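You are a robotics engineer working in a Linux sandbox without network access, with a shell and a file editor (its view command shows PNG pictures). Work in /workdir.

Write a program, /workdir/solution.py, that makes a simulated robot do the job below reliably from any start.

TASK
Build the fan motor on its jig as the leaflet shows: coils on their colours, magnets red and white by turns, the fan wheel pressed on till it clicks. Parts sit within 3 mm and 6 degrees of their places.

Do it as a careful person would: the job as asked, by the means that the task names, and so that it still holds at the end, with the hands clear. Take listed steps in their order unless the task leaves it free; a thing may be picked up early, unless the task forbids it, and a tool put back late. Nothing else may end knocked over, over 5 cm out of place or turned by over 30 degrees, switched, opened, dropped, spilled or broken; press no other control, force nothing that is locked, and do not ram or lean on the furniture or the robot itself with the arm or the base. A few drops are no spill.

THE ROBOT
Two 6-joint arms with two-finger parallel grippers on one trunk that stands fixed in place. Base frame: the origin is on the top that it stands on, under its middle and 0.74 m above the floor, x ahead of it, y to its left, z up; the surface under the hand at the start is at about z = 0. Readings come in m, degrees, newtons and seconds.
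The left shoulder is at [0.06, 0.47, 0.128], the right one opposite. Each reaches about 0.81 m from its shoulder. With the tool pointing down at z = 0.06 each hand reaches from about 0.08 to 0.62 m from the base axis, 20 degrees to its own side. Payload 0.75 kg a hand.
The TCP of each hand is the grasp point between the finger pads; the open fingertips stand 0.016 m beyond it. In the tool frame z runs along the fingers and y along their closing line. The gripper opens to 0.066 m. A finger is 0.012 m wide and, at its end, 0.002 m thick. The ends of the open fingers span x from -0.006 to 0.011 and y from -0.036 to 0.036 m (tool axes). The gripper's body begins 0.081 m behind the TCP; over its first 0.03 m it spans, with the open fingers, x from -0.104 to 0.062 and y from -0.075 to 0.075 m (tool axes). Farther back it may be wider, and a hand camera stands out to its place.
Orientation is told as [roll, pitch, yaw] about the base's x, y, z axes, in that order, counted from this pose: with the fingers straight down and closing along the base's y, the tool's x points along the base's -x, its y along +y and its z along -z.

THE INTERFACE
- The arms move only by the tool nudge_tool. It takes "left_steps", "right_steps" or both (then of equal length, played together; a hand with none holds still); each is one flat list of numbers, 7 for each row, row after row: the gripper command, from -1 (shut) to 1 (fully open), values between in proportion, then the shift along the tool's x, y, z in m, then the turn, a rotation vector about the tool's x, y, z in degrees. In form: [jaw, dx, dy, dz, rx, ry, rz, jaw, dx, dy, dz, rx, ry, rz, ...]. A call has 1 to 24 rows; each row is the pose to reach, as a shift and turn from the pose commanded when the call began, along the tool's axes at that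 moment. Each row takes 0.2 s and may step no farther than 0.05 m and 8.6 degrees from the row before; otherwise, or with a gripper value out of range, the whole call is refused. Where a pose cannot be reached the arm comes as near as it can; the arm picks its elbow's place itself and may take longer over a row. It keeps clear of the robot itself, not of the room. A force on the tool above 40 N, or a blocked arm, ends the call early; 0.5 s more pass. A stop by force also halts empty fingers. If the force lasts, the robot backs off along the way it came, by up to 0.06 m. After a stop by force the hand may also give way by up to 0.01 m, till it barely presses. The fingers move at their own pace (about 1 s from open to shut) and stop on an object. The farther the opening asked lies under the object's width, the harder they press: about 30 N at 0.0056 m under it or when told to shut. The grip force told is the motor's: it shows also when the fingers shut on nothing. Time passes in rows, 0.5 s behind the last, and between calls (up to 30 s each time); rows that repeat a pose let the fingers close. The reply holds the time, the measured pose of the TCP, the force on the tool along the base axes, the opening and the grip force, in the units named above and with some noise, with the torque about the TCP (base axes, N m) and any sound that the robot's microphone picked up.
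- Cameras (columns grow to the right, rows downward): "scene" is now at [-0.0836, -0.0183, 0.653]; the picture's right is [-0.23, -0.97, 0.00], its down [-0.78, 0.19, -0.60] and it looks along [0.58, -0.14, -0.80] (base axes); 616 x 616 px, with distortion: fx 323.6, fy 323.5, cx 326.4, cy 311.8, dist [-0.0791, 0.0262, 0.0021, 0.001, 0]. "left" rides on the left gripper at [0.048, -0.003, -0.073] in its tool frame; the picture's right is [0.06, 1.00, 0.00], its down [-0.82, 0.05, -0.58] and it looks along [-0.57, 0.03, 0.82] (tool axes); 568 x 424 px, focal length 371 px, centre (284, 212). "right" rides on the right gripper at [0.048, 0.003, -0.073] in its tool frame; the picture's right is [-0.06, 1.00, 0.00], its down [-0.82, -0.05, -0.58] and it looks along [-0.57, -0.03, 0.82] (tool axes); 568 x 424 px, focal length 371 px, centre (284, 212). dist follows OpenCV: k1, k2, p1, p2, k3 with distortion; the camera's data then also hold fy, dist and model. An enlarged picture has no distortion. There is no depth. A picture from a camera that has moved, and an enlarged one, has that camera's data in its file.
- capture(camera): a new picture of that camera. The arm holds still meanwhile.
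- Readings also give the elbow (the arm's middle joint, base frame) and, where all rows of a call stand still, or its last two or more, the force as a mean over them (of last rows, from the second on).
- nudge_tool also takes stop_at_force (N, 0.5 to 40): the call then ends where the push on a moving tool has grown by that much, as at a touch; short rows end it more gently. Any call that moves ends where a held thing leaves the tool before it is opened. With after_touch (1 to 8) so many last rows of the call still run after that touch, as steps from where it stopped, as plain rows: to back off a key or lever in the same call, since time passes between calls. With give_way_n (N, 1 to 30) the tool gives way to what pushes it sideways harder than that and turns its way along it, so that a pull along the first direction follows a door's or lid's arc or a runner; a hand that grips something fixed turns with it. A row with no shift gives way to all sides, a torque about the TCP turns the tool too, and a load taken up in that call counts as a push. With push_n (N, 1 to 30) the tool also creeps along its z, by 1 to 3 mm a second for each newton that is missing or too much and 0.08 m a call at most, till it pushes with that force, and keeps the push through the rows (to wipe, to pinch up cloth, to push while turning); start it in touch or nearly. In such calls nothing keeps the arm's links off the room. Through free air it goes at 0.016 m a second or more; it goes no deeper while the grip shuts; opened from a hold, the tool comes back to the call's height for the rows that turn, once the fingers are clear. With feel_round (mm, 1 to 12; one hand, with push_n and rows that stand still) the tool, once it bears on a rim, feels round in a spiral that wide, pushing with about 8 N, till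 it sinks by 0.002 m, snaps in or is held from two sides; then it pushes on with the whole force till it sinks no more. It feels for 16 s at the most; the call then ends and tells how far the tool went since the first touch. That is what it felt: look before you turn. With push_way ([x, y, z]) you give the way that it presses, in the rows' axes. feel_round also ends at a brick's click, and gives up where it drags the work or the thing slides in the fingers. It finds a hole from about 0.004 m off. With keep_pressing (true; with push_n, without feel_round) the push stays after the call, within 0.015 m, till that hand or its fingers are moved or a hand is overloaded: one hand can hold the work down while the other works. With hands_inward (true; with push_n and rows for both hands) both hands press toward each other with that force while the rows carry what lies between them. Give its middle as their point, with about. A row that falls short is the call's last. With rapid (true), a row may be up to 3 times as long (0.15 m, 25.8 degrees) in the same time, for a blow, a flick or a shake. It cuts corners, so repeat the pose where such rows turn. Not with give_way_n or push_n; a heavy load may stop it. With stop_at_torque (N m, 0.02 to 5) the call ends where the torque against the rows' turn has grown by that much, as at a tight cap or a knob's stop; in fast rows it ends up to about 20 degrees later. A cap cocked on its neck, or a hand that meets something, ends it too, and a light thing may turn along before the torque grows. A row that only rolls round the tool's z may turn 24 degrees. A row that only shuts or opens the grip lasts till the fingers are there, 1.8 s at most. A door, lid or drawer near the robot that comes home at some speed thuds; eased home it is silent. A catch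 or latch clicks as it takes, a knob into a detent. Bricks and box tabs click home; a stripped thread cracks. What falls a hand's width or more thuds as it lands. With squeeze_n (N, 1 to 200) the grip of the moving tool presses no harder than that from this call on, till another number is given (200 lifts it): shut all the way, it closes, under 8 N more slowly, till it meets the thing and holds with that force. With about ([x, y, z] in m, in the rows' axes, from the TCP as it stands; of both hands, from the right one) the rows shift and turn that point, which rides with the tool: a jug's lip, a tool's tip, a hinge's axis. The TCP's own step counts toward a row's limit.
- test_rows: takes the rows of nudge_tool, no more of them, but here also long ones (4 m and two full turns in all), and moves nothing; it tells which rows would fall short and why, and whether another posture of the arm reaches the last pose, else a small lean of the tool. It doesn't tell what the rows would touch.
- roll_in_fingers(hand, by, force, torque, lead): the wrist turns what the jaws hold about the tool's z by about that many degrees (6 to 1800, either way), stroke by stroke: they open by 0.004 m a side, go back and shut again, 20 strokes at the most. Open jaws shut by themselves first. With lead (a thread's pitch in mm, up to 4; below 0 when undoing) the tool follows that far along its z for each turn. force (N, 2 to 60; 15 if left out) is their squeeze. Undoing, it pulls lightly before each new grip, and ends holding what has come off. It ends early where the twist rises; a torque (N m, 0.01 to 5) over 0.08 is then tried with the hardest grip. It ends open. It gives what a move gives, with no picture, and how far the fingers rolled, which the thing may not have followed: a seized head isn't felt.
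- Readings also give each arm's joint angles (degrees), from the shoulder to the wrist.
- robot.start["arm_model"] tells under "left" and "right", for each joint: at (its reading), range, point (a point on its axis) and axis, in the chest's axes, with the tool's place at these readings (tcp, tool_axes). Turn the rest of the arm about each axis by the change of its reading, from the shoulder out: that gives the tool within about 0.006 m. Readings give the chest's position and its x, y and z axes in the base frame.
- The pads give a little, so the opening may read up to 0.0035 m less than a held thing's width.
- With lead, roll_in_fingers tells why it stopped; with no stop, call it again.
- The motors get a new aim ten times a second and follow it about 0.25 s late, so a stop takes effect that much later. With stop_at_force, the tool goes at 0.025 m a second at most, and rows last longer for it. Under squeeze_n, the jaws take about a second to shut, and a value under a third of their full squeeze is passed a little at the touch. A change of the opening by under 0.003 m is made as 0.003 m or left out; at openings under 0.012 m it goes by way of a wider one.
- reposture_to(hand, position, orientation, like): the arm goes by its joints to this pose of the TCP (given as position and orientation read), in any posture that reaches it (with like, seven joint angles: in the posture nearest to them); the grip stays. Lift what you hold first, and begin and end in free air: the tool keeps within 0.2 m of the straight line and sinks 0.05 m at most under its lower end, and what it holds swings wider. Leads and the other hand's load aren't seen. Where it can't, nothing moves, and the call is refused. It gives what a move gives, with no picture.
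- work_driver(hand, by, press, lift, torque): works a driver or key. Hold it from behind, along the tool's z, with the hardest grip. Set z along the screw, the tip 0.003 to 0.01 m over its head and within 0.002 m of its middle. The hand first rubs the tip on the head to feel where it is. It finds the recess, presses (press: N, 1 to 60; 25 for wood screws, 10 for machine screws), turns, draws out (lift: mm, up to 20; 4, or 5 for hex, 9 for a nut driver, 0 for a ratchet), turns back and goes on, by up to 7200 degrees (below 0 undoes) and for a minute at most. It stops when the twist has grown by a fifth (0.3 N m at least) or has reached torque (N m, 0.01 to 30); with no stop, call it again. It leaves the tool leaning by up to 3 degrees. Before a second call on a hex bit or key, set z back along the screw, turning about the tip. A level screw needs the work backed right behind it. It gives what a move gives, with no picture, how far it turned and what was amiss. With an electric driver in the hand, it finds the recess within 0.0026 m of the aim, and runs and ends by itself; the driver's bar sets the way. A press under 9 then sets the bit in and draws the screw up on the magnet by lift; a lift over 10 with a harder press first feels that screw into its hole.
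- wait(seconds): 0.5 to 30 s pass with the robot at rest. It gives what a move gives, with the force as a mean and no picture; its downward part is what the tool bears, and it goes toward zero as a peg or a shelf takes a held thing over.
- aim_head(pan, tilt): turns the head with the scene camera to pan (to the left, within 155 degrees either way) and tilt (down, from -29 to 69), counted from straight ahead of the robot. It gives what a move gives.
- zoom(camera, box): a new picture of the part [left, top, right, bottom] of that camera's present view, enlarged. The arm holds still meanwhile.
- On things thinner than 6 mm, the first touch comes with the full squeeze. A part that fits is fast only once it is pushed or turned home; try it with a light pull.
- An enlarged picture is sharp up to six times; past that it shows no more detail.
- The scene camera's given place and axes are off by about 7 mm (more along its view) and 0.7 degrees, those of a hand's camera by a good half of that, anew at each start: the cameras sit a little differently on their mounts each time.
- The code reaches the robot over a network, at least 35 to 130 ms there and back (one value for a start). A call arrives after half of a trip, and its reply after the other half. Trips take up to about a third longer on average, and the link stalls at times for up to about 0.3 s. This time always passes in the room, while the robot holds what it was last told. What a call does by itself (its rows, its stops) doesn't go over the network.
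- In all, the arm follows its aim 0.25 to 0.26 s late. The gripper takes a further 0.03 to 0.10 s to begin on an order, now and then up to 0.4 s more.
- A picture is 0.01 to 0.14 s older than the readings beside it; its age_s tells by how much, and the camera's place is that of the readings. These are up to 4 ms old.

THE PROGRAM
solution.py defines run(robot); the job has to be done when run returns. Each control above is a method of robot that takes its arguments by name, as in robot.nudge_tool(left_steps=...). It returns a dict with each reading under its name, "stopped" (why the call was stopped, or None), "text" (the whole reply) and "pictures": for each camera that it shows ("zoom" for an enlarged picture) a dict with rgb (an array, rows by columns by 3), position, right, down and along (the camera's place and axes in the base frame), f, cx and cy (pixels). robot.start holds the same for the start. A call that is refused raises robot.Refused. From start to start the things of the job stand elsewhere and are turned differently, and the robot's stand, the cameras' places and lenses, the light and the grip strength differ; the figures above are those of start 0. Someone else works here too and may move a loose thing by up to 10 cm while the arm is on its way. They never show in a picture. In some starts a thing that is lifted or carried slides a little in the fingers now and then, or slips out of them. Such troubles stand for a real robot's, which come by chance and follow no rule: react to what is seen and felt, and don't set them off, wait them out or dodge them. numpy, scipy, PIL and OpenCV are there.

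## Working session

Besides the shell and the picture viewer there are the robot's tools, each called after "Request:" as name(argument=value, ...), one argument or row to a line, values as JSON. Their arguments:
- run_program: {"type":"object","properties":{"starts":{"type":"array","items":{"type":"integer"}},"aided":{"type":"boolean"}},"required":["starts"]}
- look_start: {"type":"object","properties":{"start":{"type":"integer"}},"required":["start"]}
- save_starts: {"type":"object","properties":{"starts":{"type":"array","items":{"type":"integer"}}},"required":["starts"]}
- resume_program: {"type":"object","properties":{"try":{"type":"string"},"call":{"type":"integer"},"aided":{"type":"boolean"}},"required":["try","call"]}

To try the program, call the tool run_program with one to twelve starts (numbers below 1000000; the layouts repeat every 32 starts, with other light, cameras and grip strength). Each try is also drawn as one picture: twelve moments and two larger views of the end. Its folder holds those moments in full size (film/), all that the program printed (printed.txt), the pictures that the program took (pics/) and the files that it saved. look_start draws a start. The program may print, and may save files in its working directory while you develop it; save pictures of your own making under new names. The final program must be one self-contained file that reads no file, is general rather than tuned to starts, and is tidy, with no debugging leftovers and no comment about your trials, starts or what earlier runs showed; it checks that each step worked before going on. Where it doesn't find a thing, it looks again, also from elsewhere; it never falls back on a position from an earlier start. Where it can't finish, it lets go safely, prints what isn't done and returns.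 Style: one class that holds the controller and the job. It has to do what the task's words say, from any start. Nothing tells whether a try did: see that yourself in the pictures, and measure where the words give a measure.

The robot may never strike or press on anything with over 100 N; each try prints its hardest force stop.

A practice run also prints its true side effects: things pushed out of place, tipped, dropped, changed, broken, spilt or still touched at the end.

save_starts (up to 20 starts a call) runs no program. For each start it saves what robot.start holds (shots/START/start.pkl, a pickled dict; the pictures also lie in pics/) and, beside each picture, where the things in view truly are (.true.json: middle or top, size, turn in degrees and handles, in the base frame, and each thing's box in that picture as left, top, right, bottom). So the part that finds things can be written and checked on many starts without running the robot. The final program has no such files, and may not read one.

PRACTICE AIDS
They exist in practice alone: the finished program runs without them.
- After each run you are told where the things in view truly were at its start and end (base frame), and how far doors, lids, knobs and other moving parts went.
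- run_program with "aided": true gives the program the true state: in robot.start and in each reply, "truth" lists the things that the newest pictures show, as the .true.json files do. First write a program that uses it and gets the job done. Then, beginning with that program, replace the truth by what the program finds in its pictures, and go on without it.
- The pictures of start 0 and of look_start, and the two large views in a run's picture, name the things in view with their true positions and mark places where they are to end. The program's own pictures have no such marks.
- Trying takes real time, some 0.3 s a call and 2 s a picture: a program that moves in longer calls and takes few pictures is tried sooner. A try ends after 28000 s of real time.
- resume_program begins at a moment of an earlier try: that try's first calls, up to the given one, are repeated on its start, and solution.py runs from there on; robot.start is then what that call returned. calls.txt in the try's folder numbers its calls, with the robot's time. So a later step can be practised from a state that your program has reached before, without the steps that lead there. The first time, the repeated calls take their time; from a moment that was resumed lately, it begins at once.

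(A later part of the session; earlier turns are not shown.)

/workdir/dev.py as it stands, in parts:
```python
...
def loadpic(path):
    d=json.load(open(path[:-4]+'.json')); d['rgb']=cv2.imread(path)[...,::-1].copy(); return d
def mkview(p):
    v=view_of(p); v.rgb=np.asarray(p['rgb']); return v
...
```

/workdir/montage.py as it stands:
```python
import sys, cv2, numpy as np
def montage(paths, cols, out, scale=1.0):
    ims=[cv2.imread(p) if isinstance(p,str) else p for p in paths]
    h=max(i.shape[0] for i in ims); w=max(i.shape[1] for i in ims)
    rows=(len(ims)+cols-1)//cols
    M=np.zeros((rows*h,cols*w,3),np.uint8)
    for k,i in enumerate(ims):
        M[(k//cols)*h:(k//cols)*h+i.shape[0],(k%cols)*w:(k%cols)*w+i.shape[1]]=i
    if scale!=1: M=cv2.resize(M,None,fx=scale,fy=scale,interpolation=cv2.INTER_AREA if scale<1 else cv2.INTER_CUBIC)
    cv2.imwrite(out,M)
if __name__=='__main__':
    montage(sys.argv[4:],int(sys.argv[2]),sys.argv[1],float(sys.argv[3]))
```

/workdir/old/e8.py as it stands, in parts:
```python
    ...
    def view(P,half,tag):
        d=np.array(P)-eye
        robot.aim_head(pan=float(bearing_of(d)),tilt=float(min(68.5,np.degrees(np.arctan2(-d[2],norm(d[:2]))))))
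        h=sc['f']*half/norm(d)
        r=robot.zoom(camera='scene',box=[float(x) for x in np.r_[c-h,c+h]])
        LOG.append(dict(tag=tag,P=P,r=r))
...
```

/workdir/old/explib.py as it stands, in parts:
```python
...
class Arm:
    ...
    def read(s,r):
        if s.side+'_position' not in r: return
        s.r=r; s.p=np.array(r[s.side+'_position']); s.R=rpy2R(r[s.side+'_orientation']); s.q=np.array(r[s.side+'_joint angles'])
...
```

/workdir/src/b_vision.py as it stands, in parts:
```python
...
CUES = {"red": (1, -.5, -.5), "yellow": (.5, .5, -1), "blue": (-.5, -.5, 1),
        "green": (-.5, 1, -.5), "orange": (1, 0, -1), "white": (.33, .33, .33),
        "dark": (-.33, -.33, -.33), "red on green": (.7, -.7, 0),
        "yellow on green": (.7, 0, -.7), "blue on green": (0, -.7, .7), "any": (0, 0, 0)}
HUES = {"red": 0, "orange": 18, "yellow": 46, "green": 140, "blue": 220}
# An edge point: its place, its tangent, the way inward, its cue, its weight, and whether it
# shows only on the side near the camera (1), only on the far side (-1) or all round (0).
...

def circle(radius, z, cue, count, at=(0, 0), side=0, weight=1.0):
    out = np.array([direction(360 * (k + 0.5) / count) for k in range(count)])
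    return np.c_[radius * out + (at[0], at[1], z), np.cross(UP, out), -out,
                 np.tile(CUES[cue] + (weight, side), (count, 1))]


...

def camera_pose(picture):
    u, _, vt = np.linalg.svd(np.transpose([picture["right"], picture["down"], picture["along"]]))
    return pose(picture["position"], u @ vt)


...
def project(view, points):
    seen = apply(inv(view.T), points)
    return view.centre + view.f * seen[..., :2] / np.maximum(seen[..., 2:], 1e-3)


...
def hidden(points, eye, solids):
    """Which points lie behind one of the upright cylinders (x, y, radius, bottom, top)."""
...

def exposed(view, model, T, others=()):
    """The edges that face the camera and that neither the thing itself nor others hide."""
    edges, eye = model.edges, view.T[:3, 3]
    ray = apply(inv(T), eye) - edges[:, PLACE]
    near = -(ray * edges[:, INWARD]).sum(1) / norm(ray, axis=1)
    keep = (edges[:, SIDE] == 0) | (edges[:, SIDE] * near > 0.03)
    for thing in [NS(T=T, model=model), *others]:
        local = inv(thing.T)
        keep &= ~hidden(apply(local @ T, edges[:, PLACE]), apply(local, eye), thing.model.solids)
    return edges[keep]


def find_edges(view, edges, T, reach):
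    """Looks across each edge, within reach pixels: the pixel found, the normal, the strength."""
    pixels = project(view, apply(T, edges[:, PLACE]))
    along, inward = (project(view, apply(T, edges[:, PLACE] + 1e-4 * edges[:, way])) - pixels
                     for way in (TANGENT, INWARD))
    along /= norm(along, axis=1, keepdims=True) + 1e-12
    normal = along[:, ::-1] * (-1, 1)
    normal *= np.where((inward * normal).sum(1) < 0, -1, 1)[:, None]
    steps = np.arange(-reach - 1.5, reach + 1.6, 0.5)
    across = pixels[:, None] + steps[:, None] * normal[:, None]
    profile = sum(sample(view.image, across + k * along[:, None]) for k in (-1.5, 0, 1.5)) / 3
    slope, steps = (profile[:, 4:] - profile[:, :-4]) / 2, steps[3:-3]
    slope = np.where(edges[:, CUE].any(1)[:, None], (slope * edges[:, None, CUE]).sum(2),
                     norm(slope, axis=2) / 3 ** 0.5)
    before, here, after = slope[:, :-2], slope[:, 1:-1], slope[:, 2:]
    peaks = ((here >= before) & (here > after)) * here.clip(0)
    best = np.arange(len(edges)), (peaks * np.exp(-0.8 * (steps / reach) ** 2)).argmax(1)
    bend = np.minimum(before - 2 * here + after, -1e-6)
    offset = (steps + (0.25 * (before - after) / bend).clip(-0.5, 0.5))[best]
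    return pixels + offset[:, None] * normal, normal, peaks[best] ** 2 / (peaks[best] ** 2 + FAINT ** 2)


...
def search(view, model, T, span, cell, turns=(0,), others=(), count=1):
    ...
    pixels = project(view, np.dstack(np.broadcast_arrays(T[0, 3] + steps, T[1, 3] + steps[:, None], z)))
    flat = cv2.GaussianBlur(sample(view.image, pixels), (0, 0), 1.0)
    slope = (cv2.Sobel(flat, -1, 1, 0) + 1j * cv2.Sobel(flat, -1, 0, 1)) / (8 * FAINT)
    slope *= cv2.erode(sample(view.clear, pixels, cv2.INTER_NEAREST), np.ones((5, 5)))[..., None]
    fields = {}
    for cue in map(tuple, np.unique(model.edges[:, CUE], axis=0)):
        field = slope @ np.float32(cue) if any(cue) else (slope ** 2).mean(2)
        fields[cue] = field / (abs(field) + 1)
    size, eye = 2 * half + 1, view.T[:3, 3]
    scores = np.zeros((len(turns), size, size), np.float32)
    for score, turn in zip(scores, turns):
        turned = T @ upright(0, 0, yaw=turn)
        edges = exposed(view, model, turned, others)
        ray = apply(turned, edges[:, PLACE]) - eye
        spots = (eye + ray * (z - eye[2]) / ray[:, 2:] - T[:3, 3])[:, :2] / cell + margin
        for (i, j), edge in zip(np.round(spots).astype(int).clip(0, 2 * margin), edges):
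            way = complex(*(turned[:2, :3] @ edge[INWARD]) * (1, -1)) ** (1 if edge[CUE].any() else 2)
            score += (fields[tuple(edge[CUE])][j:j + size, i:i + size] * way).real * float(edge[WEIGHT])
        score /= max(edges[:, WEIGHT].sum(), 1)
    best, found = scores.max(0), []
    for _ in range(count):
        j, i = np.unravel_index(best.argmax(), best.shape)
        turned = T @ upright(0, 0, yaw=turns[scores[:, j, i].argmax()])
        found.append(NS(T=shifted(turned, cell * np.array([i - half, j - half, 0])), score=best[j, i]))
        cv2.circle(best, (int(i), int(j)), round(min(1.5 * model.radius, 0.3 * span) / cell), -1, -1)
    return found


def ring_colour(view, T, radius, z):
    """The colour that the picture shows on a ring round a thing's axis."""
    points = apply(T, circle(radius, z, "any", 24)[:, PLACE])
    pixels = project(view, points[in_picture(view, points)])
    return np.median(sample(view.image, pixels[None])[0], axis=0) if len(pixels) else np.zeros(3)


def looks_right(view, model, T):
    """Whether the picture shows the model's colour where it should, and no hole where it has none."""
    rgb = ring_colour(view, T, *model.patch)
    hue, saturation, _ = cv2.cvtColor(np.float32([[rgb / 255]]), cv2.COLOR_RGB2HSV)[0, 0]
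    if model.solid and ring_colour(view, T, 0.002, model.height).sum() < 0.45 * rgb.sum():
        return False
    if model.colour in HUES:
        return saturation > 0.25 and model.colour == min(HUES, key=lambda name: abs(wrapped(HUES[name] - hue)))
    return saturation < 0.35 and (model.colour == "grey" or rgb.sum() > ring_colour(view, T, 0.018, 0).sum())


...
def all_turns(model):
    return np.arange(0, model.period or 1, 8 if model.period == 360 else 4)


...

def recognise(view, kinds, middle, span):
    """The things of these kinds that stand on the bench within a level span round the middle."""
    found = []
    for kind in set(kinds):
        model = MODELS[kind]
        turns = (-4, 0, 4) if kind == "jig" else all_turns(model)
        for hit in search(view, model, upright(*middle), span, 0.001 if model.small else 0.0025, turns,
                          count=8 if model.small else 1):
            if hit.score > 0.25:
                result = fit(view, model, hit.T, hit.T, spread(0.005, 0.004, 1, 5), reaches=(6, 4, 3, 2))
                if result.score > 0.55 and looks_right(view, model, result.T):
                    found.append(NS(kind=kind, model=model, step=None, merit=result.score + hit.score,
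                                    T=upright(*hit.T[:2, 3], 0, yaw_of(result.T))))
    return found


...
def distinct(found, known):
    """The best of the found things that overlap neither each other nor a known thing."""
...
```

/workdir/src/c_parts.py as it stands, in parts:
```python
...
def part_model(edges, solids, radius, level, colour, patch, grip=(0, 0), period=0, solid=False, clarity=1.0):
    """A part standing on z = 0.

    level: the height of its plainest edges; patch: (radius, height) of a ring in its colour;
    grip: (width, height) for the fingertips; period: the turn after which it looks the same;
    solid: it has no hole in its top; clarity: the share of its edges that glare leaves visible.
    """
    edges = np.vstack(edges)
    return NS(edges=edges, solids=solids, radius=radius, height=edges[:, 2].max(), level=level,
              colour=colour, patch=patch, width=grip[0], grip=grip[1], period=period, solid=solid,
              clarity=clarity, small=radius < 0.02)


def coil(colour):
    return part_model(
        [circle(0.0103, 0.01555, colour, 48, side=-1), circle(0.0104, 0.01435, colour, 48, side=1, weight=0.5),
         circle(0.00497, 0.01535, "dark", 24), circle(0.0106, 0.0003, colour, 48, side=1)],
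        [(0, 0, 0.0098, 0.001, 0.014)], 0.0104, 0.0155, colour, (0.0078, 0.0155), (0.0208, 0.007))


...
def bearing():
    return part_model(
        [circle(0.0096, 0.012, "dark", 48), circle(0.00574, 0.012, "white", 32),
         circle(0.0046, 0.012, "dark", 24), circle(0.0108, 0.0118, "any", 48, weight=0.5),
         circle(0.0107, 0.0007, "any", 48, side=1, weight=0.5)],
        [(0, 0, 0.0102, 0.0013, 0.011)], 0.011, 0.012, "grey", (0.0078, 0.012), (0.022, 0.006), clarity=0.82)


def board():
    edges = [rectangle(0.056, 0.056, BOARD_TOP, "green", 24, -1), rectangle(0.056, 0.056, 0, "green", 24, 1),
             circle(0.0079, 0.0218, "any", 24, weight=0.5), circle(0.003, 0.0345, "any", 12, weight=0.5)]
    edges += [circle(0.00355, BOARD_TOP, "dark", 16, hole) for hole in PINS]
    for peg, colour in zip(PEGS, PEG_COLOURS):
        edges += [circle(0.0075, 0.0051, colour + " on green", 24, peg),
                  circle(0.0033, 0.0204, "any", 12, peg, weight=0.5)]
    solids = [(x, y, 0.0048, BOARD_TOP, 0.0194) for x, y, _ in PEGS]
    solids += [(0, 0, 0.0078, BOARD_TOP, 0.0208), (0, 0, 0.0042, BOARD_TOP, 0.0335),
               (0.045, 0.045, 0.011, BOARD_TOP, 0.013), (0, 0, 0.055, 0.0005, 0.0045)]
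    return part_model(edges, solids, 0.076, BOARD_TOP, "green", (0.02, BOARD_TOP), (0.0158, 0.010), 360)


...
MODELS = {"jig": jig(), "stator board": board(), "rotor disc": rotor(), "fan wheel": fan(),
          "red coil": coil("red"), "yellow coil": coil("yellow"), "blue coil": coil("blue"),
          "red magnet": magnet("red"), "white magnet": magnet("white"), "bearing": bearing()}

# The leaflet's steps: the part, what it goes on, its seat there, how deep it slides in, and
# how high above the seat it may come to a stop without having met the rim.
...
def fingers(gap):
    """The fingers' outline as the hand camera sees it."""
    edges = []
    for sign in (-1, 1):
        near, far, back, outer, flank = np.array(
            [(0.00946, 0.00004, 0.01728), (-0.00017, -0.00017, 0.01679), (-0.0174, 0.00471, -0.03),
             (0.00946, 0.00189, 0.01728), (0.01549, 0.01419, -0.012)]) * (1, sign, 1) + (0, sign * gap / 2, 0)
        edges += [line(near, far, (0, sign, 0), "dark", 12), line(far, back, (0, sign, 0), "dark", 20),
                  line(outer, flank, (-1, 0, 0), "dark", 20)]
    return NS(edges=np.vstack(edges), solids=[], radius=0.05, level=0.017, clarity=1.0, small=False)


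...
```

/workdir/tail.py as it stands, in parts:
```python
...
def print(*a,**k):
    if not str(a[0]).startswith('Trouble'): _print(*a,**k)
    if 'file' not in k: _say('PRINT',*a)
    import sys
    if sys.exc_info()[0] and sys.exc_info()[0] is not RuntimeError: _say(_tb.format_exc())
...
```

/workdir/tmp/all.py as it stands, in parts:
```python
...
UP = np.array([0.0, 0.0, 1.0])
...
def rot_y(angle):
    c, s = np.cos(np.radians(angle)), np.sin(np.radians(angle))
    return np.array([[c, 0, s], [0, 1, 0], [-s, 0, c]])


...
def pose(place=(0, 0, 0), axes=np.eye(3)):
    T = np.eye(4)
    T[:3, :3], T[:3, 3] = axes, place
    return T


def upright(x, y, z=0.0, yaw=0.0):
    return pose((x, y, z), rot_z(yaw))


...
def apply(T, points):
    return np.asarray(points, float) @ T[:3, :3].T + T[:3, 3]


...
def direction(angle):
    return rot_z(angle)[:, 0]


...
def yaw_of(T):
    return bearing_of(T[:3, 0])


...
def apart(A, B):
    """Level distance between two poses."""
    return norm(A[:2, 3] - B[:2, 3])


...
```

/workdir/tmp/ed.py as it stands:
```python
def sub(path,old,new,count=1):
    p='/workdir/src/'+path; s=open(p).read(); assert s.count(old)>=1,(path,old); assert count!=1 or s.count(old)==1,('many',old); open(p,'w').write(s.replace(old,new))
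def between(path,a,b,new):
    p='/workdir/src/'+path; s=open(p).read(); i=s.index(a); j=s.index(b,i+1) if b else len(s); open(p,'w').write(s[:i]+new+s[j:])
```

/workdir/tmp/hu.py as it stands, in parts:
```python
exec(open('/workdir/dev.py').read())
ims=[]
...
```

View /workdir/tmp/m.png

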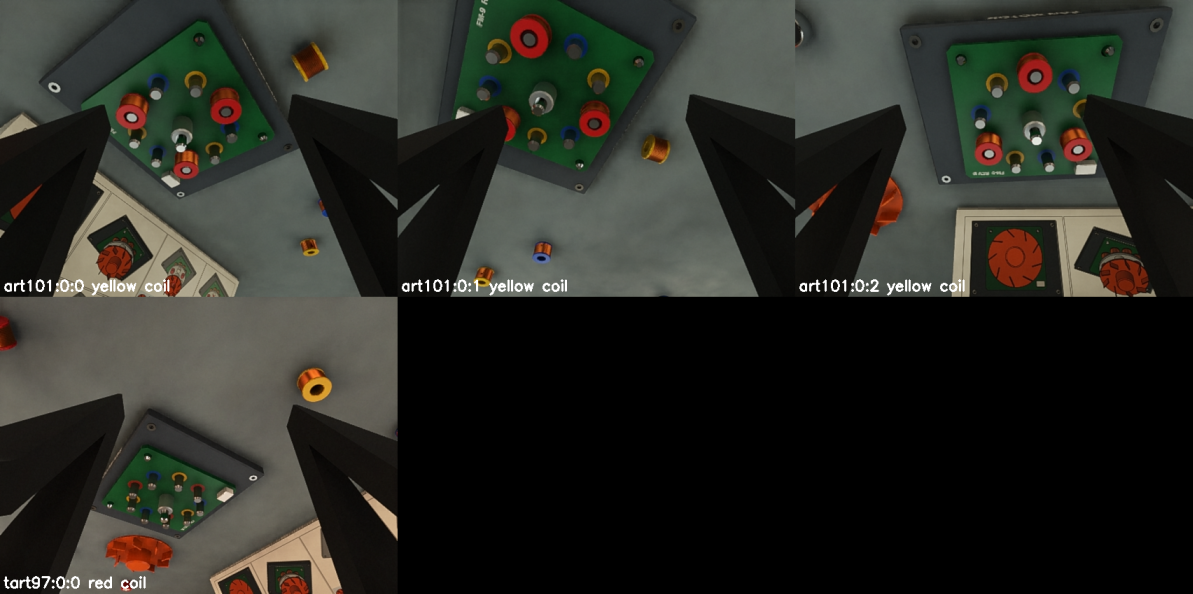

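```bash
cd /workdir && for r in 024_start5 025_start35 026_start33; do echo == $r; grep -n -B7 -A3 "left the tool" runs/$r/log.txt | cut -c1-190 | head -24; done
```

```text
== 024_start5
221-#359    lock locate_built stator board s0.92 n102 [-0.2 -0.0 -0.1] [0.0 0.0 0.0]
222-#361    lock locate_loose rotor disc s0.88 n192 [-1.9 -4.2 -0.6] [0.1 -0.0 -0.2]
223-#361 PICK rotor disc right [80 -134 -0] cost 0.2 lean 8 pick 80 place 64 lift 0 t=333
224-#363    lock locate_loose rotor disc s0.79 n136 [-0.3 0.1 0.1] [0.1 -0.1 0.1]
225-#365    settle 2 [-0.2 -0.3 -0.7]
226-#366    gap 0.0 -> 28.8
227-#368    lock locate_held rotor disc s0.76 n99 [-0.0 -0.4 -0.9] [-0.0 -0.1 -0.1]
228:#370   TEXT nudge_tool stopped in row 6 (right hand): the held thing left the tool; the commanded pose is now the measured one ['stopped in row 6 (right hand): the held thing left the to
229:#370 PRINT Trying again, because the right arm was stopped: stopped in row 6 (right hand): the held thing left the tool; the commanded pose is now the measured one.
230-#370 FREE_HANDS [('left', None, 65.7), ('right', 'rotor disc', 0.0)]
231-#383 survey missing [] [('jig', '[332 3]', 0), ('rotor disc', '[165 -88]', 10), ('fan wheel', '[415 -178]', 9), ('red magnet', '[224 -276]', 0), ('red magnet', '[298 -203]', 0), ('red ma
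232-#386    lock locate_built stator board s0.91 n103 [0.2 -0.0 0.0] [-0.0 0.0 -0.1]
== 025_start35
408-#656    lock locate_built stator board s0.36 n39 [-0.5 -0.5 -0.3] [-0.1 -0.0 -0.1]
409-#659    lock locate_loose rotor disc s0.93 n207 [1.9 4.4 0.5] [0.0 -0.0 0.1]
410-#659 PICK rotor disc right [119 -198 0] cost 0.0 lean 0 pick 70 place 78 lift 0 t=635
411-#661    lock locate_loose rotor disc s0.88 n159 [-0.3 0.8 -0.2] [0.1 -0.0 0.1]
412-#664    settle 3 [-0.0 0.1 -1.1]
413-#665    gap 0.0 -> 29.1 [0.7 0.2 0.9]
414-#667    lock locate_held rotor disc s0.90 n135 [-0.1 -0.3 0.7] [0.4 -0.2 0.6]
415:#669   TEXT nudge_tool stopped in row 3 (right hand): the held thing left the tool; the commanded pose is now the measured one ['stopped in row 3 (right hand): the held thing left the to
416:#669 PRINT Trying again, because the right arm was stopped: stopped in row 3 (right hand): the held thing left the tool; the commanded pose is now the measured one.
417-#669 FREE_HANDS [('left', None, 65.8), ('right', 'rotor disc', 0.0)]
418-#681 survey missing [] [('jig', '[288 -37]', 0), ('rotor disc', '[123 -192]', 57), ('fan wheel', '[310 -235]', 32), ('white magnet', '[214 -382]', 0), ('white magnet', '[252 -452]', 0), 
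419-#684    lock locate_built stator board s0.75 n39 [0.2 -0.2 -1.5] [-0.1 0.2 -0.2]
== 026_start33
79-#210 SEATED red coil [301.9 -42.4 16.6] 0 [([0.303, -0.05, 0.025], [0.017, 0.033], 142.0, 0)]
80-#214    lock locate_loose red coil s0.91 n74 [6.7 -2.6 0.3] [0.6 -0.0 -0.0]
81-#214 PICK red coil left [220 301 0] cost 4.3 lean 21 pick -50 place -90 lift 3 t=242
82-#216    lock locate_loose red coil s0.85 n68 [-0.5 -1.2 0.2] [-0.1 -0.3 0.0]
83-#221    settle 5 [0.2 -0.7 0.1]
84-#222    gap 0.0 -> 19.5 [0.7 -0.1 -0.6]
85-#224    lock locate_held red coil s0.88 n70 [-1.1 1.3 0.9] [-0.5 -0.1 -0.0]
86:#226   TEXT nudge_tool stopped in row 8 (left hand): the held thing left the tool; the commanded pose is now the measured one ['stopped in row 8 (left hand): the held thing left the tool;
87:#226 PRINT Trouble: the left arm was stopped: stopped in row 8 (left hand): the held thing left the tool; the commanded pose is now the measured one.
88-#226 FREE_HANDS [('left', 'red coil', 0.0), ('right', None, 65.9)]
89-#227    gap 5.0 -> 5.9 [-1.3 0.7 0.0]
90-#234 HUNTED red coil ('[324.2 78.0 -1.2]', 0, 1, [([0.322, 0.072, 0.008], [0.0, 0.016], -99.0, 0)]) t=266
```

```bash
cd /workdir && cp -r src old/src_028 && cat > tmp/e1.py <<'EOF'
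exec(open('/workdir/tmp/ed.py').read())
import re
B='b_vision.py'; C='c_parts.py'
between(B,'# An edge point:','FAINT =','''# An edge point: its place, its tangent, the way inward, its cue, its weight, and the least and
# the greatest cosine between the ways outward and to the camera at which it shows.
PLACE, TANGENT, INWARD, CUE, WEIGHT, LEAST, GREATEST = *(slice(k, k + 3) for k in (0, 3, 6, 9)), 12, 13, 14
ALL_ROUND, NEAR_SIDE, FAR_SIDE, OUTLINE = (-2, 2), (0.03, 2), (-2, -0.03), (-0.1, 0.1)
''')
between(B,'def circle(','def camera_pose','''def circle(radius, z, cue, count, seen=ALL_ROUND, weight=1.0, at=(0, 0)):
    out = np.array([direction(360 * (k + 0.5) / count) for k in range(count)])
    return np.c_[radius * out + (at[0], at[1], z), np.cross(UP, out), -out,
                 np.tile(np.r_[CUES[cue], weight, seen], (count, 1))]


def line(start, end, inward, cue, count, seen=ALL_ROUND, weight=1.0):
    span = np.subtract(end, start)
    return np.c_[start + np.linspace(0.08, 0.92, count)[:, None] * span,
                 np.tile(np.r_[span / norm(span), inward, CUES[cue], weight, seen], (count, 1))]


def rectangle(half_x, half_y, z, cue, count, seen):
    corners = np.array([(1, -1, 1), (1, 1, 1), (-1, 1, 1), (-1, -1, 1)]) * (half_x, half_y, z)
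    return np.vstack([line(corners[k], corners[(k + 1) % 4], -direction(90 * k), cue, count, seen)
                      for k in range(4)])


def moved(edges, T):
    turn = T[:3, :3].T
    return np.c_[apply(T, edges[:, PLACE]), edges[:, TANGENT] @ turn, edges[:, INWARD] @ turn, edges[:, 9:]]


''')
between(B,'def exposed(','    steps = np.arange(-reach','''def own_axes(view, model, T):
    """The part's own axes in the frame T; of a lying one, the end toward the camera is its top."""
    if not model.lying:
        return np.eye(4)
    half_turn = 180 if apply(inv(T), view.T[:3, 3])[0] > 0 else 0
    return upright(0, 0, yaw=half_turn) @ pose((model.length / 2, 0, model.width / 2), rot_y(-90))


def exposed(view, model, T, others=()):
    """The edges that face the camera and that neither the thing itself nor others hide."""
    edges, eye = moved(model.edges, own_axes(view, model, T)), view.T[:3, 3]
    ray = apply(inv(T), eye) - edges[:, PLACE]
    facing = -(ray * edges[:, INWARD]).sum(1) / norm(ray, axis=1)
    keep = (edges[:, LEAST] < facing) & (facing < edges[:, GREATEST])
    for thing in [NS(T=T, model=model), *others]:
        local = inv(thing.T)
        keep &= ~hidden(apply(local @ T, edges[:, PLACE]), apply(local, eye), thing.model.solids)
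    return edges[keep]


def flattened(edges, T, mapping):
    """Where a mapping onto a plane puts the edge points, with their tangents and inward normals there."""
    spots = mapping(apply(T, edges[:, PLACE]))
    along, inward = (mapping(apply(T, edges[:, PLACE] + 1e-4 * edges[:, way])) - spots
                     for way in (TANGENT, INWARD))
    along /= norm(along, axis=1, keepdims=True) + 1e-12
    normal = along[:, ::-1] * (-1, 1)
    return spots, along, normal * np.where((inward * normal).sum(1) < 0, -1, 1)[:, None]


def find_edges(view, edges, T, reach):
    """Looks across each edge, within reach pixels: the pixel found, the normal, the strength."""
    pixels, along, normal = flattened(edges, T, lambda points: project(view, points))
''')
between(B,"    size, eye = 2 * half + 1","        score /= max(",'''    size, eye = 2 * half + 1, view.T[:3, 3]

    def cell_of(points):
        return (eye + (points - eye) * (z - eye[2]) / (points[:, 2:] - eye[2]) - T[:3, 3])[:, :2] / cell + margin

    scores = np.zeros((len(turns), size, size), np.float32)
    for score, turn in zip(scores, turns):
        turned = T @ upright(0, 0, yaw=turn)
        edges = exposed(view, model, turned, others)
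        spots, _, normals = flattened(edges, turned, cell_of)
        for (i, j), (x, y), edge in zip(np.round(spots).astype(int).clip(0, 2 * margin), normals, edges):
            way = complex(x, -y) ** (1 if edge[CUE].any() else 2)
            score += (fields[tuple(edge[CUE])][j:j + size, i:i + size] * way).real * float(edge[WEIGHT])
''')
sub(B,'''    rgb = ring_colour(view, T, *model.patch)
''','''    T, (radius, z) = T @ own_axes(view, model, T), model.patch
    rgb = ring_colour(view, T, radius, z)
''')
sub(B,"ring_colour(view, T, 0.002, model.height)","ring_colour(view, T, 0.002, z)")
sub(B,"8 if model.period == 360 else 4)","{180: 15, 360: 8}.get(model.period, 4))")
# models
s=open('/workdir/src/'+C).read()
s=s.replace('side=-1','FAR_SIDE').replace('side=1, weight=','NEAR_SIDE, ').replace('side=1','NEAR_SIDE')
s=s.replace('24, -1)','24, FAR_SIDE)').replace('24, 1),','24, NEAR_SIDE),').replace('50, 1)','50, NEAR_SIDE)').replace('50, -1)','50, FAR_SIDE)')
for a in('hole','peg','pocket','screw','pin'): s=re.sub(r'(\d), %s([,)])'%a,r'\1, at=%s\2'%a,s)
open('/workdir/src/'+C,'w').write(s)
sub(C,"clarity=clarity, small=radius < 0.02)","clarity=clarity, small=radius < 0.02, lying=False)")
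sub(C,"clarity=1.0, small=False)","clarity=1.0, small=False, lying=False)")
sub(C,'''def board():''','''def lying(model):
    """A small part on its side, its axis along x. Its edges stay in its own axes."""
    radius, length = model.solids[0][2], model.height
    sides = [line(radius * out + 0.001 * UP, radius * out + (length - 0.001) * UP, -out, "any", 12, OUTLINE)
             for out in map(direction, range(0, 360, 12))]
    return NS(**{**vars(model), "edges": np.vstack([model.edges] + sides), "solids": [], "lying": True,
                 "length": length, "radius": 0.013, "height": model.width, "level": model.width / 2,
                 "grip": 0.0065, "period": 180, "patch": (model.patch[0], length - 0.0006)})


def board():''')
sub(C,'''"bearing": bearing()}
''','''"bearing": bearing()}
LYING = {kind: lying(model) for kind, model in MODELS.items() if model.small}
''')
EOF
python3 tmp/e1.py && sed -n 12,100p src/c_parts.py | grep -n "circle\|rect" | head -40; ls runs/028_start101/pics | tail -40; grep -n "DROPPED\|HUNTED\|TRUTH\|WOULD\|survey" runs/028_start{97,98,101,105}/log.txt | cut -c1-250 | tail -60
```

```text
17:        [circle(0.0103, 0.01555, colour, 48, FAR_SIDE), circle(0.0104, 0.01435, colour, 48, NEAR_SIDE, 0.5),
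18:         circle(0.00497, 0.01535, "dark", 24), circle(0.0106, 0.0003, colour, 48, NEAR_SIDE)],
24:        [circle(0.0098, 0.0141, colour, 32, FAR_SIDE), circle(0.0098, 0.0141, "any", 48, FAR_SIDE),
25:         circle(0.0097, 0.0139, "any", 48, NEAR_SIDE, 0.4),
26:         circle(0.01, 0.0012, colour.replace("white", "any"), 48, NEAR_SIDE)],
32:        [circle(0.0096, 0.012, "dark", 48), circle(0.00574, 0.012, "white", 32),
33:         circle(0.0046, 0.012, "dark", 24), circle(0.0108, 0.0118, "any", 48, weight=0.5),
34:         circle(0.0107, 0.0007, "any", 48, NEAR_SIDE, 0.5)],
42:             for out in map(direction, range(0, 360, 12))]
49:    edges = [rectangle(0.056, 0.056, BOARD_TOP, "green", 24, FAR_SIDE), rectangle(0.056, 0.056, 0, "green", 24, NEAR_SIDE),
50:             circle(0.0079, 0.0218, "any", 24, weight=0.5), circle(0.003, 0.0345, "any", 12, weight=0.5)]
51:    edges += [circle(0.00355, BOARD_TOP, "dark", 16, at=hole) for hole in PINS]
53:        edges += [circle(0.0075, 0.0051, colour + " on green", 24, at=peg),
54:                  circle(0.0033, 0.0204, "any", 12, at=peg, weight=0.5)]
62:    edges = [circle(0.052, 0.007, "white", 72, FAR_SIDE), circle(0.052, 0.007, "any", 72, NEAR_SIDE, 0.5),
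63:             circle(0.0137, 0.0274, "any", 32), circle(0.015, 0.0258, "any", 32, NEAR_SIDE, 0.5)]
64:    edges += [circle(0.01054, 0.007, "dark", 24, at=pocket) for pocket in POCKETS]
70:    edges = [circle(0.0522, 0.0021, "orange", 72, FAR_SIDE), circle(0.0522, 0.001, "orange", 72, NEAR_SIDE),
71:             circle(0.0165, 0.025, "any", 48)]
73:        root, tip = 0.0356 * direction(angle - 15) + 0.0145 * UP, 0.05 * direction(angle) + 0.0145 * UP
82:    foot = rectangle(0.068, 0.085, 0, "dark", 50, NEAR_SIDE)
84:    edges = [rectangle(0.068, 0.085, 0.0104, "dark", 50, FAR_SIDE), foot[unlettered]]
86:        edges += [circle(0.0039, 0.0128, "white", 16, at=screw), circle(0.00175, 0.0128, "dark", 8, at=screw)]
87:    edges += [circle(0.0016, 0.0225, "any", 8, at=pin) for pin in PINS]
328_right.json
328_right.png
333_scene.json
333_scene.png
334_zoom.json
334_zoom.png
335_zoom.json
335_zoom.png
336_zoom.json
336_zoom.png
337_zoom.json
337_zoom.png
338_zoom.json
338_zoom.png
339_zoom.json
339_zoom.png
340_zoom.json
340_zoom.png
341_zoom.json
341_zoom.png
343_scene.json
343_scene.png
344_zoom.json
344_zoom.png
345_zoom.json
345_zoom.png
346_zoom.json
346_zoom.png
347_zoom.json
347_zoom.png
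348_zoom.json
348_zoom.png
349_zoom.json
349_zoom.png
350_zoom.json
350_zoom.png
351_zoom.json
351_zoom.png
357_right.json
357_right.png
runs/028_start97/log.txt:1:#12 survey missing [] [('jig', '[338 -55]', 0), ('fan wheel', '[380 -230]', 9), ('rotor disc', '[120 -165]', 12), ('stator board', '[245 112]', -33), ('white magnet', '[228 -467]', 0), ('white magnet', '[271 -471]', 0), ('w
runs/028_start97/log.txt:43:#86 DROPPED red coil 8 14 [-51 143 66]
runs/028_start97/log.txt:47:#95 HUNTED red coil None t=151
runs/028_start97/log.txt:48:#95   TRUTH [([0.158, 0.036, 0.01], 90), ([0.288, 0.301, 0.008], 0), ([0.356, 0.406, 0.008], 0)]
runs/028_start97/log.txt:49:#127 survey missing ['red coil'] [('jig', '[338 -55]', 0), ('fan wheel', '[380 -230]', 9), ('rotor disc', '[120 -165]', 12), ('white magnet', '[228 -467]', 0), ('white magnet', '[271 -471]', 0), ('red magnet', '[422 -368]'
runs/028_start97/log.txt:114:#218 survey missing ['red coil'] [('jig', '[338 -55]', 0), ('fan wheel', '[380 -230]', 9), ('rotor disc', '[120 -165]', 12), ('white magnet', '[228 -467]', 0), ('white magnet', '[271 -471]', 0), ('white magnet', '[47 -353
runs/028_start97/log.txt:133:#253 WOULD COMB red coil
runs/028_start98/log.txt:1:#12 survey missing [] [('jig', '[340 10]', 0), ('fan wheel', '[382 -202]', 17), ('stator board', '[155 205]', 95), ('rotor disc', '[170 17]', 14), ('white magnet', '[225 -290]', 0), ('white magnet', '[226 -344]', 0), ('red 
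runs/028_start98/log.txt:77:#137 DROPPED red coil 6 13 [30 212 66]
runs/028_start98/log.txt:81:#146 HUNTED red coil None t=210
runs/028_start98/log.txt:82:#146   TRUTH [([0.359, -0.032, 0.025], 0), ([0.302, 0.001, 0.025], 0), ([0.367, 0.321, 0.008], 180)]
runs/028_start98/log.txt:83:#158 survey missing [] [('jig', '[340 10]', 0), ('fan wheel', '[382 -202]', 17), ('rotor disc', '[170 17]', 14), ('white magnet', '[225 -290]', 0), ('red magnet', '[252 -204]', 0), ('white magnet', '[226 -344]', 0), ('red 
runs/028_start98/log.txt:107:#199 DROPPED yellow coil 10 13 [-17 32 67]
runs/028_start98/log.txt:120:#208 HUNTED yellow coil None t=303
runs/028_start98/log.txt:121:#208   TRUTH [([0.257, 0.178, 0.008], 0), ([0.303, 0.118, 0.01], 90), ([0.236, 0.369, 0.008], 0)]
runs/028_start98/log.txt:122:#240 survey missing ['yellow coil'] [('jig', '[340 10]', 0), ('fan wheel', '[382 -202]', 17), ('rotor disc', '[170 17]', 14), ('white magnet', '[225 -290]', 0), ('red magnet', '[252 -204]', 0), ('red magnet', '[162 -255]'
runs/028_start98/log.txt:129:#255 DROPPED yellow coil 6 14 [-71 166 68]
runs/028_start98/log.txt:133:#264 HUNTED yellow coil None t=376
runs/028_start98/log.txt:134:#264   TRUTH [([0.257, 0.178, 0.008], 0), ([0.303, 0.118, 0.01], 90), ([0.31, 0.265, 0.008], 180)]
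runs/028_start98/log.txt:135:#296 survey missing ['yellow coil'] [('jig', '[340 10]', 0), ('fan wheel', '[382 -200]', 17), ('rotor disc', '[170 17]', 14), ('white magnet', '[226 -290]', 0), ('red magnet', '[162 -255]', 0), ('white magnet', '[226 -344
runs/028_start98/log.txt:170:#348 WOULD COMB yellow coil
runs/028_start101/log.txt:1:#12 survey missing [] [('jig', '[348 8]', 1), ('fan wheel', '[435 -170]', 23), ('rotor disc', '[93 -130]', 16), ('stator board', '[195 75]', -61), ('white magnet', '[200 -401]', 0), ('red magnet', '[241 -274]', 0), ('red m
runs/028_start101/log.txt:101:#181 DROPPED yellow coil 6 7 [-32 -24 68]
runs/028_start101/log.txt:114:#192 HUNTED yellow coil ('[340.6 41.8 0.2]', 2, 19, []) t=266
runs/028_start101/log.txt:115:#192   TRUTH [([0.24, 0.01, 0.01], 90), ([0.326, 0.282, 0.008], 0), ([0.239, 0.441, 0.008], 0)]
runs/028_start101/log.txt:116:#204 survey missing [] [('jig', '[348 8]', 1), ('yellow coil', '[341 42]', 2), ('fan wheel', '[435 -170]', 23), ('rotor disc', '[93 -130]', 16), ('white magnet', '[200 -401]', 0), ('red magnet', '[241 -274]', 0), ('red m
runs/028_start101/log.txt:120:#214 HUNTED yellow coil ('[382.6 -2.2 1.2]', 3, 18, []) t=321
runs/028_start101/log.txt:121:#214   TRUTH [([0.24, 0.01, 0.01], 90), ([0.326, 0.282, 0.008], 0), ([0.239, 0.441, 0.008], 0)]
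runs/028_start101/log.txt:122:#226 survey missing [] [('jig', '[348 8]', 1), ('yellow coil', '[383 -2]', 3), ('fan wheel', '[435 -170]', 23), ('rotor disc', '[93 -130]', 16), ('white magnet', '[200 -401]', 0), ('red magnet', '[241 -274]', 0), ('red m
runs/028_start101/log.txt:126:#238 HUNTED yellow coil None t=370
runs/028_start101/log.txt:127:#238   TRUTH [([0.24, 0.01, 0.01], 90), ([0.326, 0.282, 0.008], 0), ([0.239, 0.441, 0.008], 0)]
runs/028_start101/log.txt:128:#250 survey missing [] [('jig', '[348 8]', 1), ('fan wheel', '[435 -170]', 23), ('rotor disc', '[93 -130]', 16), ('white magnet', '[200 -402]', 0), ('red magnet', '[241 -274]', 0), ('red magnet', '[316 -198]', 0), ('whit
runs/028_start101/log.txt:133:#289 survey missing [] [('jig', '[348 8]', 1), ('fan wheel', '[435 -170]', 23), ('rotor disc', '[93 -130]', 16), ('white magnet', '[200 -401]', 0), ('red magnet', '[241 -274]', 0), ('red magnet', '[316 -198]', 0), ('whit
runs/028_start101/log.txt:138:#318 survey missing [] [('jig', '[348 8]', 1), ('fan wheel', '[435 -170]', 23), ('rotor disc', '[93 -130]', 16), ('white magnet', '[200 -401]', 0), ('white magnet', '[351 -331]', 0), ('red magnet', '[316 -198]', 0), ('re
runs/028_start105/log.txt:1:#12 survey missing [] [('jig', '[335 12]', 0), ('fan wheel', '[382 -120]', 10), ('stator board', '[205 112]', -18), ('rotor disc', '[175 -57]', 7), ('red magnet', '[280 -101]', 0), ('white magnet', '[423 -225]', 0), ('red 
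runs/028_start105/log.txt:24:#51 DROPPED stator board 5 6 [0 2 57]
runs/028_start105/log.txt:37:#61 HUNTED stator board ('[269.3 67.3 16.5]', -14, 17, [([0.27, 0.057, 0.034], [0.0, 0.067], -105.0, 18)]) t=132
runs/028_start105/log.txt:38:#61   TRUTH [([0.27, 0.057, 0.034], 18)]
runs/028_start105/log.txt:39:#73 survey missing [] [('jig', '[335 12]', 0), ('stator board', '[269 67]', -14), ('fan wheel', '[382 -120]', 10), ('rotor disc', '[175 -57]', 7), ('white magnet', '[423 -225]', 0), ('red magnet', '[280 -101]', 0), ('yell
runs/028_start105/log.txt:67:#122 DROPPED red coil 7 10 [-83 32 67]
runs/028_start105/log.txt:71:#131 HUNTED red coil None t=243
runs/028_start105/log.txt:72:#131   TRUTH [([0.196, 0.067, 0.01], 90), ([0.348, 0.22, 0.008], 0), ([0.45, 0.444, 0.008], 0)]
runs/028_start105/log.txt:73:#163 survey missing ['red coil'] [('jig', '[335 12]', 0), ('fan wheel', '[382 -120]', 10), ('rotor disc', '[175 -57]', 7), ('red magnet', '[280 -101]', 0), ('white magnet', '[423 -225]', 0), ('yellow coil', '[376 371]', 0
runs/028_start105/log.txt:79:#202 survey missing ['red coil'] [('jig', '[335 12]', 0), ('fan wheel', '[382 -120]', 10), ('rotor disc', '[175 -57]', 7), ('white magnet', '[423 -225]', 0), ('red magnet', '[280 -101]', 0), ('yellow coil', '[376 371]', 0
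runs/028_start105/log.txt:104:#245 DROPPED red coil 6 15 [92 339 65]
runs/028_start105/log.txt:108:#254 HUNTED red coil None t=402
runs/028_start105/log.txt:109:#254   TRUTH [([0.196, 0.067, 0.01], 90), ([0.302, 0.001, 0.025], 0), ([0.474, 0.43, 0.01], 90)]
runs/028_start105/log.txt:110:#286 survey missing ['red coil', 'red coil'] [('jig', '[335 12]', 0), ('fan wheel', '[382 -120]', 10), ('rotor disc', '[175 -57]', 7), ('white magnet', '[423 -225]', 0), ('red magnet', '[280 -101]', 0), ('red magnet', '[
runs/028_start105/log.txt:111:#286 WOULD COMB red coil
```

```bash
cd /workdir && cat > tmp/e2.py <<'EOF'
exec(open('/workdir/tmp/ed.py').read())
B='b_vision.py'
sub(B,'def recognise(view, kinds, middle, span):','def recognise(view, kinds, middle, span, models):')
sub(B,'''    for kind in set(kinds):
        model = MODELS[kind]
''','''    for kind in set(kinds) & set(models):
        model = models[kind]
''')
EOF
python3 tmp/e2.py; cat > tmp/ly.py <<'EOF'
exec(open('/workdir/dev.py').read())
cases=[('028_start97',96,127,'red coil',[(.158,.036)]),('028_start98',209,240,'yellow coil',[(.303,.118)]),('028_start101',193,204,'yellow coil',[(.24,.01)]),('028_start105',255,286,'red coil',[(.196,.067),(.474,.43)])]
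ims=[]
for run,a,b,kind,tr in cases:
    fs=[f for f in sorted(glob.glob(f'runs/{run}/pics/*_zoom.png')) if a<=int(f.split('/')[-1][:3])<=b]
    tiles=[(x,y) for x in (.14,.44) for y in (-.45,-.15,.15,.45)]
    print(run,len(fs))
    for k,f in enumerate(fs[:16]):
        v=mkview(loadpic(f)); t=time.time(); mid=tiles[k%8]
        F=recognise(v,[kind],mid,.2,LYING); U=recognise(v,list(LYING),mid,.2,MODELS) if F else []
        for x in distinct(F,[]):
            d=min(norm(x.T[:2,3]-p) for p in tr); du=min([apart(x.T,u.T) for u in U]+[9])
            print('  ',f[-12:],x.T[:2,3]*1e3,'yaw %.0f merit %.2f dtruth %.0f dupright %.0f t %.1f'%(yaw_of(x.T),x.merit,d*1e3,du*1e3,time.time()-t))
        for p in tr:
            if abs(np.subtract(p,mid)).max()<.17 and k<8:
                c=project(v,np.r_[p,.01]).astype(int); im=v.rgb[...,::-1]
                ims.append(cv2.resize(im[max(0,c[1]-40):c[1]+40,max(0,c[0]-40):c[0]+40],(320,320),interpolation=cv2.INTER_CUBIC))
montage(ims,4,'tmp/m.png',1)
EOF
python3 tmp/ly.py
```

```text
028_start97 8
   119_zoom.png [ 257.00 -407.00] yaw 133 merit 1.25 dtruth 454 dupright 4 t 0.7
   120_zoom.png [ 152.00   31.00] yaw 118 merit 1.46 dtruth 8 dupright 197 t 0.8
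   121_zoom.png [ 282.00  297.00] yaw 34 merit 1.22 dtruth 289 dupright 1 t 0.8
   122_zoom.png [ 280.00  296.00] yaw 33 merit 1.26 dtruth 287 dupright 2 t 0.8
   125_zoom.png [ 281.00  296.00] yaw 34 merit 1.27 dtruth 288 dupright 2 t 0.8
   126_zoom.png [ 348.00  401.00] yaw 38 merit 1.32 dtruth 411 dupright 4 t 0.8
028_start98 0
028_start101 0
028_start105 2
```

View /workdir/tmp/m.png

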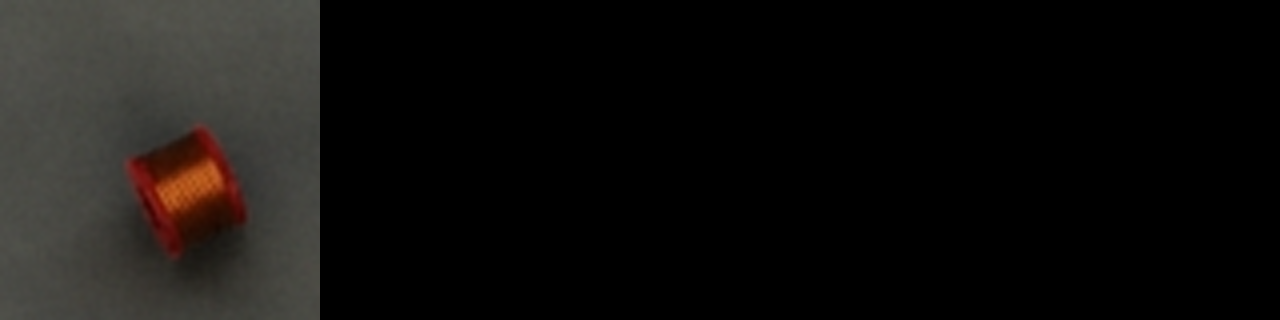

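```bash
cd /workdir && cat > tmp/ly.py <<'EOF'
exec(open('/workdir/dev.py').read())
cases=[('028_start97','red coil',[(.158,.036)]),('028_start98','yellow coil',[(.303,.118)]),('028_start101','yellow coil',[(.24,.01)]),('028_start105','red coil',[(.196,.067),(.474,.43)])]
ims=[]
for run,kind,tr in cases:
    fs=sorted(glob.glob(f'runs/{run}/pics/*_zoom.png'))[-16:]
    print(run,len(fs))
    for k,f in enumerate(fs):
        v=mkview(loadpic(f)); t=time.time(); h,w=v.clear.shape
        ray=v.T[:3,:3]@np.r_[(np.array([w,h])/2-v.centre)/v.f,1]; mid=(v.T[:3,3]-ray*v.T[2,3]/ray[2])[:2]
        F=recognise(v,list(LYING),mid,.2,LYING); U=recognise(v,list(MODELS),mid,.2,MODELS) if F else []
        for x in distinct(F,[]):
            d=min(norm(x.T[:2,3]-p) for p in tr); du=min([apart(x.T,u.T) for u in U]+[9])
            if du>.012 or d<.02: print('  ',f[-12:],x.kind,x.T[:2,3]*1e3,'yaw %.0f merit %.2f dtruth %.0f dupright %.0f t %.1f'%(yaw_of(x.T),x.merit,d*1e3,du*1e3,time.time()-t))
        for p in tr:
            if abs(np.subtract(p,mid)).max()<.17:
                c=project(v,np.r_[p,.01]).astype(int); im=v.rgb[...,::-1]
                if 40<c[0]<w-40 and 40<c[1]<h-40:
                    ims.append(cv2.resize(im[max(0,c[1]-40):c[1]+40,max(0,c[0]-40):c[0]+40],(200,200),interpolation=cv2.INTER_CUBIC)); cv2.putText(ims[-1],run[-3:]+' '+f[-12:-9],(3,15),0,.5,(255,255,255))
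montage(ims,6,'tmp/m.png',1)
EOF
python3 tmp/ly.py
```

```text
028_start97 16
   230_zoom.png red coil [ 153.87   29.31] yaw 118 merit 1.57 dtruth 8 dupright 164 t 3.8
   231_zoom.png red magnet [ 153.98   29.70] yaw 27 merit 1.36 dtruth 7 dupright 233 t 3.9
   235_zoom.png blue coil [ 486.44  145.78] yaw 13 merit 1.18 dtruth 346 dupright 12 t 4.0
   235_zoom.png white magnet [ 586.44  132.78] yaw 106 merit 1.12 dtruth 439 dupright 112 t 4.0
   235_zoom.png bearing [ 647.44  180.78] yaw 10 merit 0.91 dtruth 510 dupright 177 t 4.0
   240_zoom.png red coil [ 150.99   34.06] yaw 118 merit 1.34 dtruth 7 dupright 180 t 3.7
   242_zoom.png white magnet [-71.05 273.72] yaw -1 merit 0.83 dtruth 330 dupright 218 t 3.5
   244_zoom.png white magnet [ 551.44 -240.28] yaw 85 merit 1.17 dtruth 481 dupright 174 t 3.8
   245_zoom.png blue coil [ 482.94  149.25] yaw 16 merit 1.22 dtruth 344 dupright 13 t 4.0
   245_zoom.png white magnet [ 581.94  139.25] yaw 107 merit 1.07 dtruth 436 dupright 112 t 4.0
   245_zoom.png bearing [ 644.94  101.25] yaw 93 merit 0.96 dtruth 491 dupright 181 t 4.0
028_start98 16
   309_zoom.png white magnet [ -56.07 -255.61] yaw 0 merit 0.90 dtruth 518 dupright 216 t 3.7
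   309_zoom.png white magnet [ -56.07 -228.61] yaw 0 merit 0.88 dtruth 499 dupright 217 t 3.7
   311_zoom.png yellow coil [ 304.20  128.02] yaw 32 merit 1.67 dtruth 10 dupright 75 t 3.9
   315_zoom.png yellow coil [ 304.63  128.09] yaw 31 merit 1.80 dtruth 10 dupright 74 t 3.5
   316_zoom.png white magnet [ 639.64  531.57] yaw 124 merit 1.26 dtruth 533 dupright 374 t 3.3
   316_zoom.png white magnet [ 638.64  552.57] yaw 34 merit 1.20 dtruth 549 dupright 382 t 3.3
   316_zoom.png white magnet [ 639.64  573.57] yaw 25 merit 1.09 dtruth 566 dupright 392 t 3.3
   319_zoom.png white magnet [ -50.35 -549.14] yaw 173 merit 0.93 dtruth 755 dupright 342 t 3.3
   320_zoom.png white magnet [  2.96 -17.90] yaw 64 merit 1.12 dtruth 329 dupright 136 t 3.3
   321_zoom.png yellow coil [ 305.38  125.23] yaw 33 merit 1.67 dtruth 8 dupright 74 t 3.5
   322_zoom.png blue coil [ 277.49  437.99] yaw 55 merit 1.18 dtruth 321 dupright 13 t 3.7
   323_zoom.png white magnet [ 647.83 -567.65] yaw 147 merit 1.24 dtruth 767 dupright 312 t 3.9
   323_zoom.png blue coil [ 631.83 -579.65] yaw 145 merit 1.12 dtruth 771 dupright 313 t 3.9
   324_zoom.png white magnet [ 599.97 -123.49] yaw 96 merit 1.13 dtruth 383 dupright 231 t 3.5
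   325_zoom.png yellow coil [ 307.20  123.33] yaw 32 merit 1.79 dtruth 7 dupright 76 t 3.4
   325_zoom.png bearing [ 620.20  111.33] yaw 3 merit 0.88 dtruth 317 dupright 230 t 3.4
   326_zoom.png white magnet [ 637.25  525.62] yaw 127 merit 1.31 dtruth 527 dupright 271 t 3.4
   326_zoom.png white magnet [ 638.25  589.62] yaw 32 merit 1.20 dtruth 579 dupright 335 t 3.4
028_start101 16
   335_zoom.png white magnet [ 80.14 -88.81] yaw 111 merit 1.11 dtruth 188 dupright 43 t 3.3
   336_zoom.png yellow coil [ 244.87   20.12] yaw 7 merit 1.68 dtruth 11 dupright 74 t 3.4
   336_zoom.png white magnet [-24.13  39.12] yaw 129 merit 1.04 dtruth 266 dupright 232 t 3.4
   338_zoom.png white magnet [ 653.40 -566.33] yaw 145 merit 1.24 dtruth 709 dupright 345 t 3.5
   338_zoom.png yellow coil [ 656.40 -503.33] yaw 148 merit 0.97 dtruth 661 dupright 301 t 3.5
   339_zoom.png bearing [585.17 -13.45] yaw -5 merit 0.94 dtruth 346 dupright 20 t 3.5
   340_zoom.png bearing [ 584.93  274.36] yaw 19 merit 0.96 dtruth 435 dupright 258 t 3.6
   341_zoom.png blue coil [ 289.20  507.85] yaw 50 merit 1.19 dtruth 500 dupright 12 t 3.5
   341_zoom.png bearing [ 589.20  393.85] yaw 92 merit 1.03 dtruth 519 dupright 278 t 3.5
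   346_zoom.png yellow coil [ 245.16   20.85] yaw 7 merit 1.68 dtruth 12 dupright 74 t 3.6
   347_zoom.png blue coil [ 289.58  508.27] yaw 49 merit 1.18 dtruth 501 dupright 13 t 3.4
   349_zoom.png bearing [587.34 -18.20] yaw 169 merit 0.96 dtruth 348 dupright 25 t 3.7
   350_zoom.png white magnet [ 529.52  304.86] yaw 104 merit 1.14 dtruth 413 dupright 68 t 3.7
   351_zoom.png white magnet [ 636.68  539.37] yaw 124 merit 1.28 dtruth 662 dupright 356 t 3.5
   351_zoom.png blue coil [ 289.68  508.37] yaw 50 merit 1.18 dtruth 501 dupright 12 t 3.5
   351_zoom.png white magnet [ 592.68  392.37] yaw 18 merit 1.16 dtruth 520 dupright 281 t 3.5
   351_zoom.png blue coil [ 626.68  620.37] yaw 40 merit 1.09 dtruth 723 dupright 365 t 3.5
028_start105 16
   297_zoom.png red coil [ 191.11   76.87] yaw 2 merit 1.69 dtruth 11 dupright 2 t 3.5
   302_zoom.png red coil [ 461.55  443.33] yaw 39 merit 1.76 dtruth 18 dupright 58 t 3.6
   302_zoom.png white magnet [ 620.55  531.33] yaw 123 merit 1.20 dtruth 178 dupright 213 t 3.6
   302_zoom.png blue coil [ 382.55  466.33] yaw 44 merit 1.19 dtruth 98 dupright 12 t 3.6
   307_zoom.png red coil [ 194.30   78.18] yaw 3 merit 1.72 dtruth 11 dupright 1 t 3.5
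   307_zoom.png white magnet [-60.70  -5.82] yaw 0 merit 1.15 dtruth 267 dupright 270 t 3.5
   311_zoom.png blue coil [ 441.05  221.18] yaw 21 merit 1.18 dtruth 211 dupright 12 t 3.6
   312_zoom.png red coil [ 466.73  445.25] yaw 36 merit 1.70 dtruth 17 dupright 1 t 3.5
   312_zoom.png bearing [ 599.73  227.25] yaw 60 merit 0.86 dtruth 239 dupright 170 t 3.5
```

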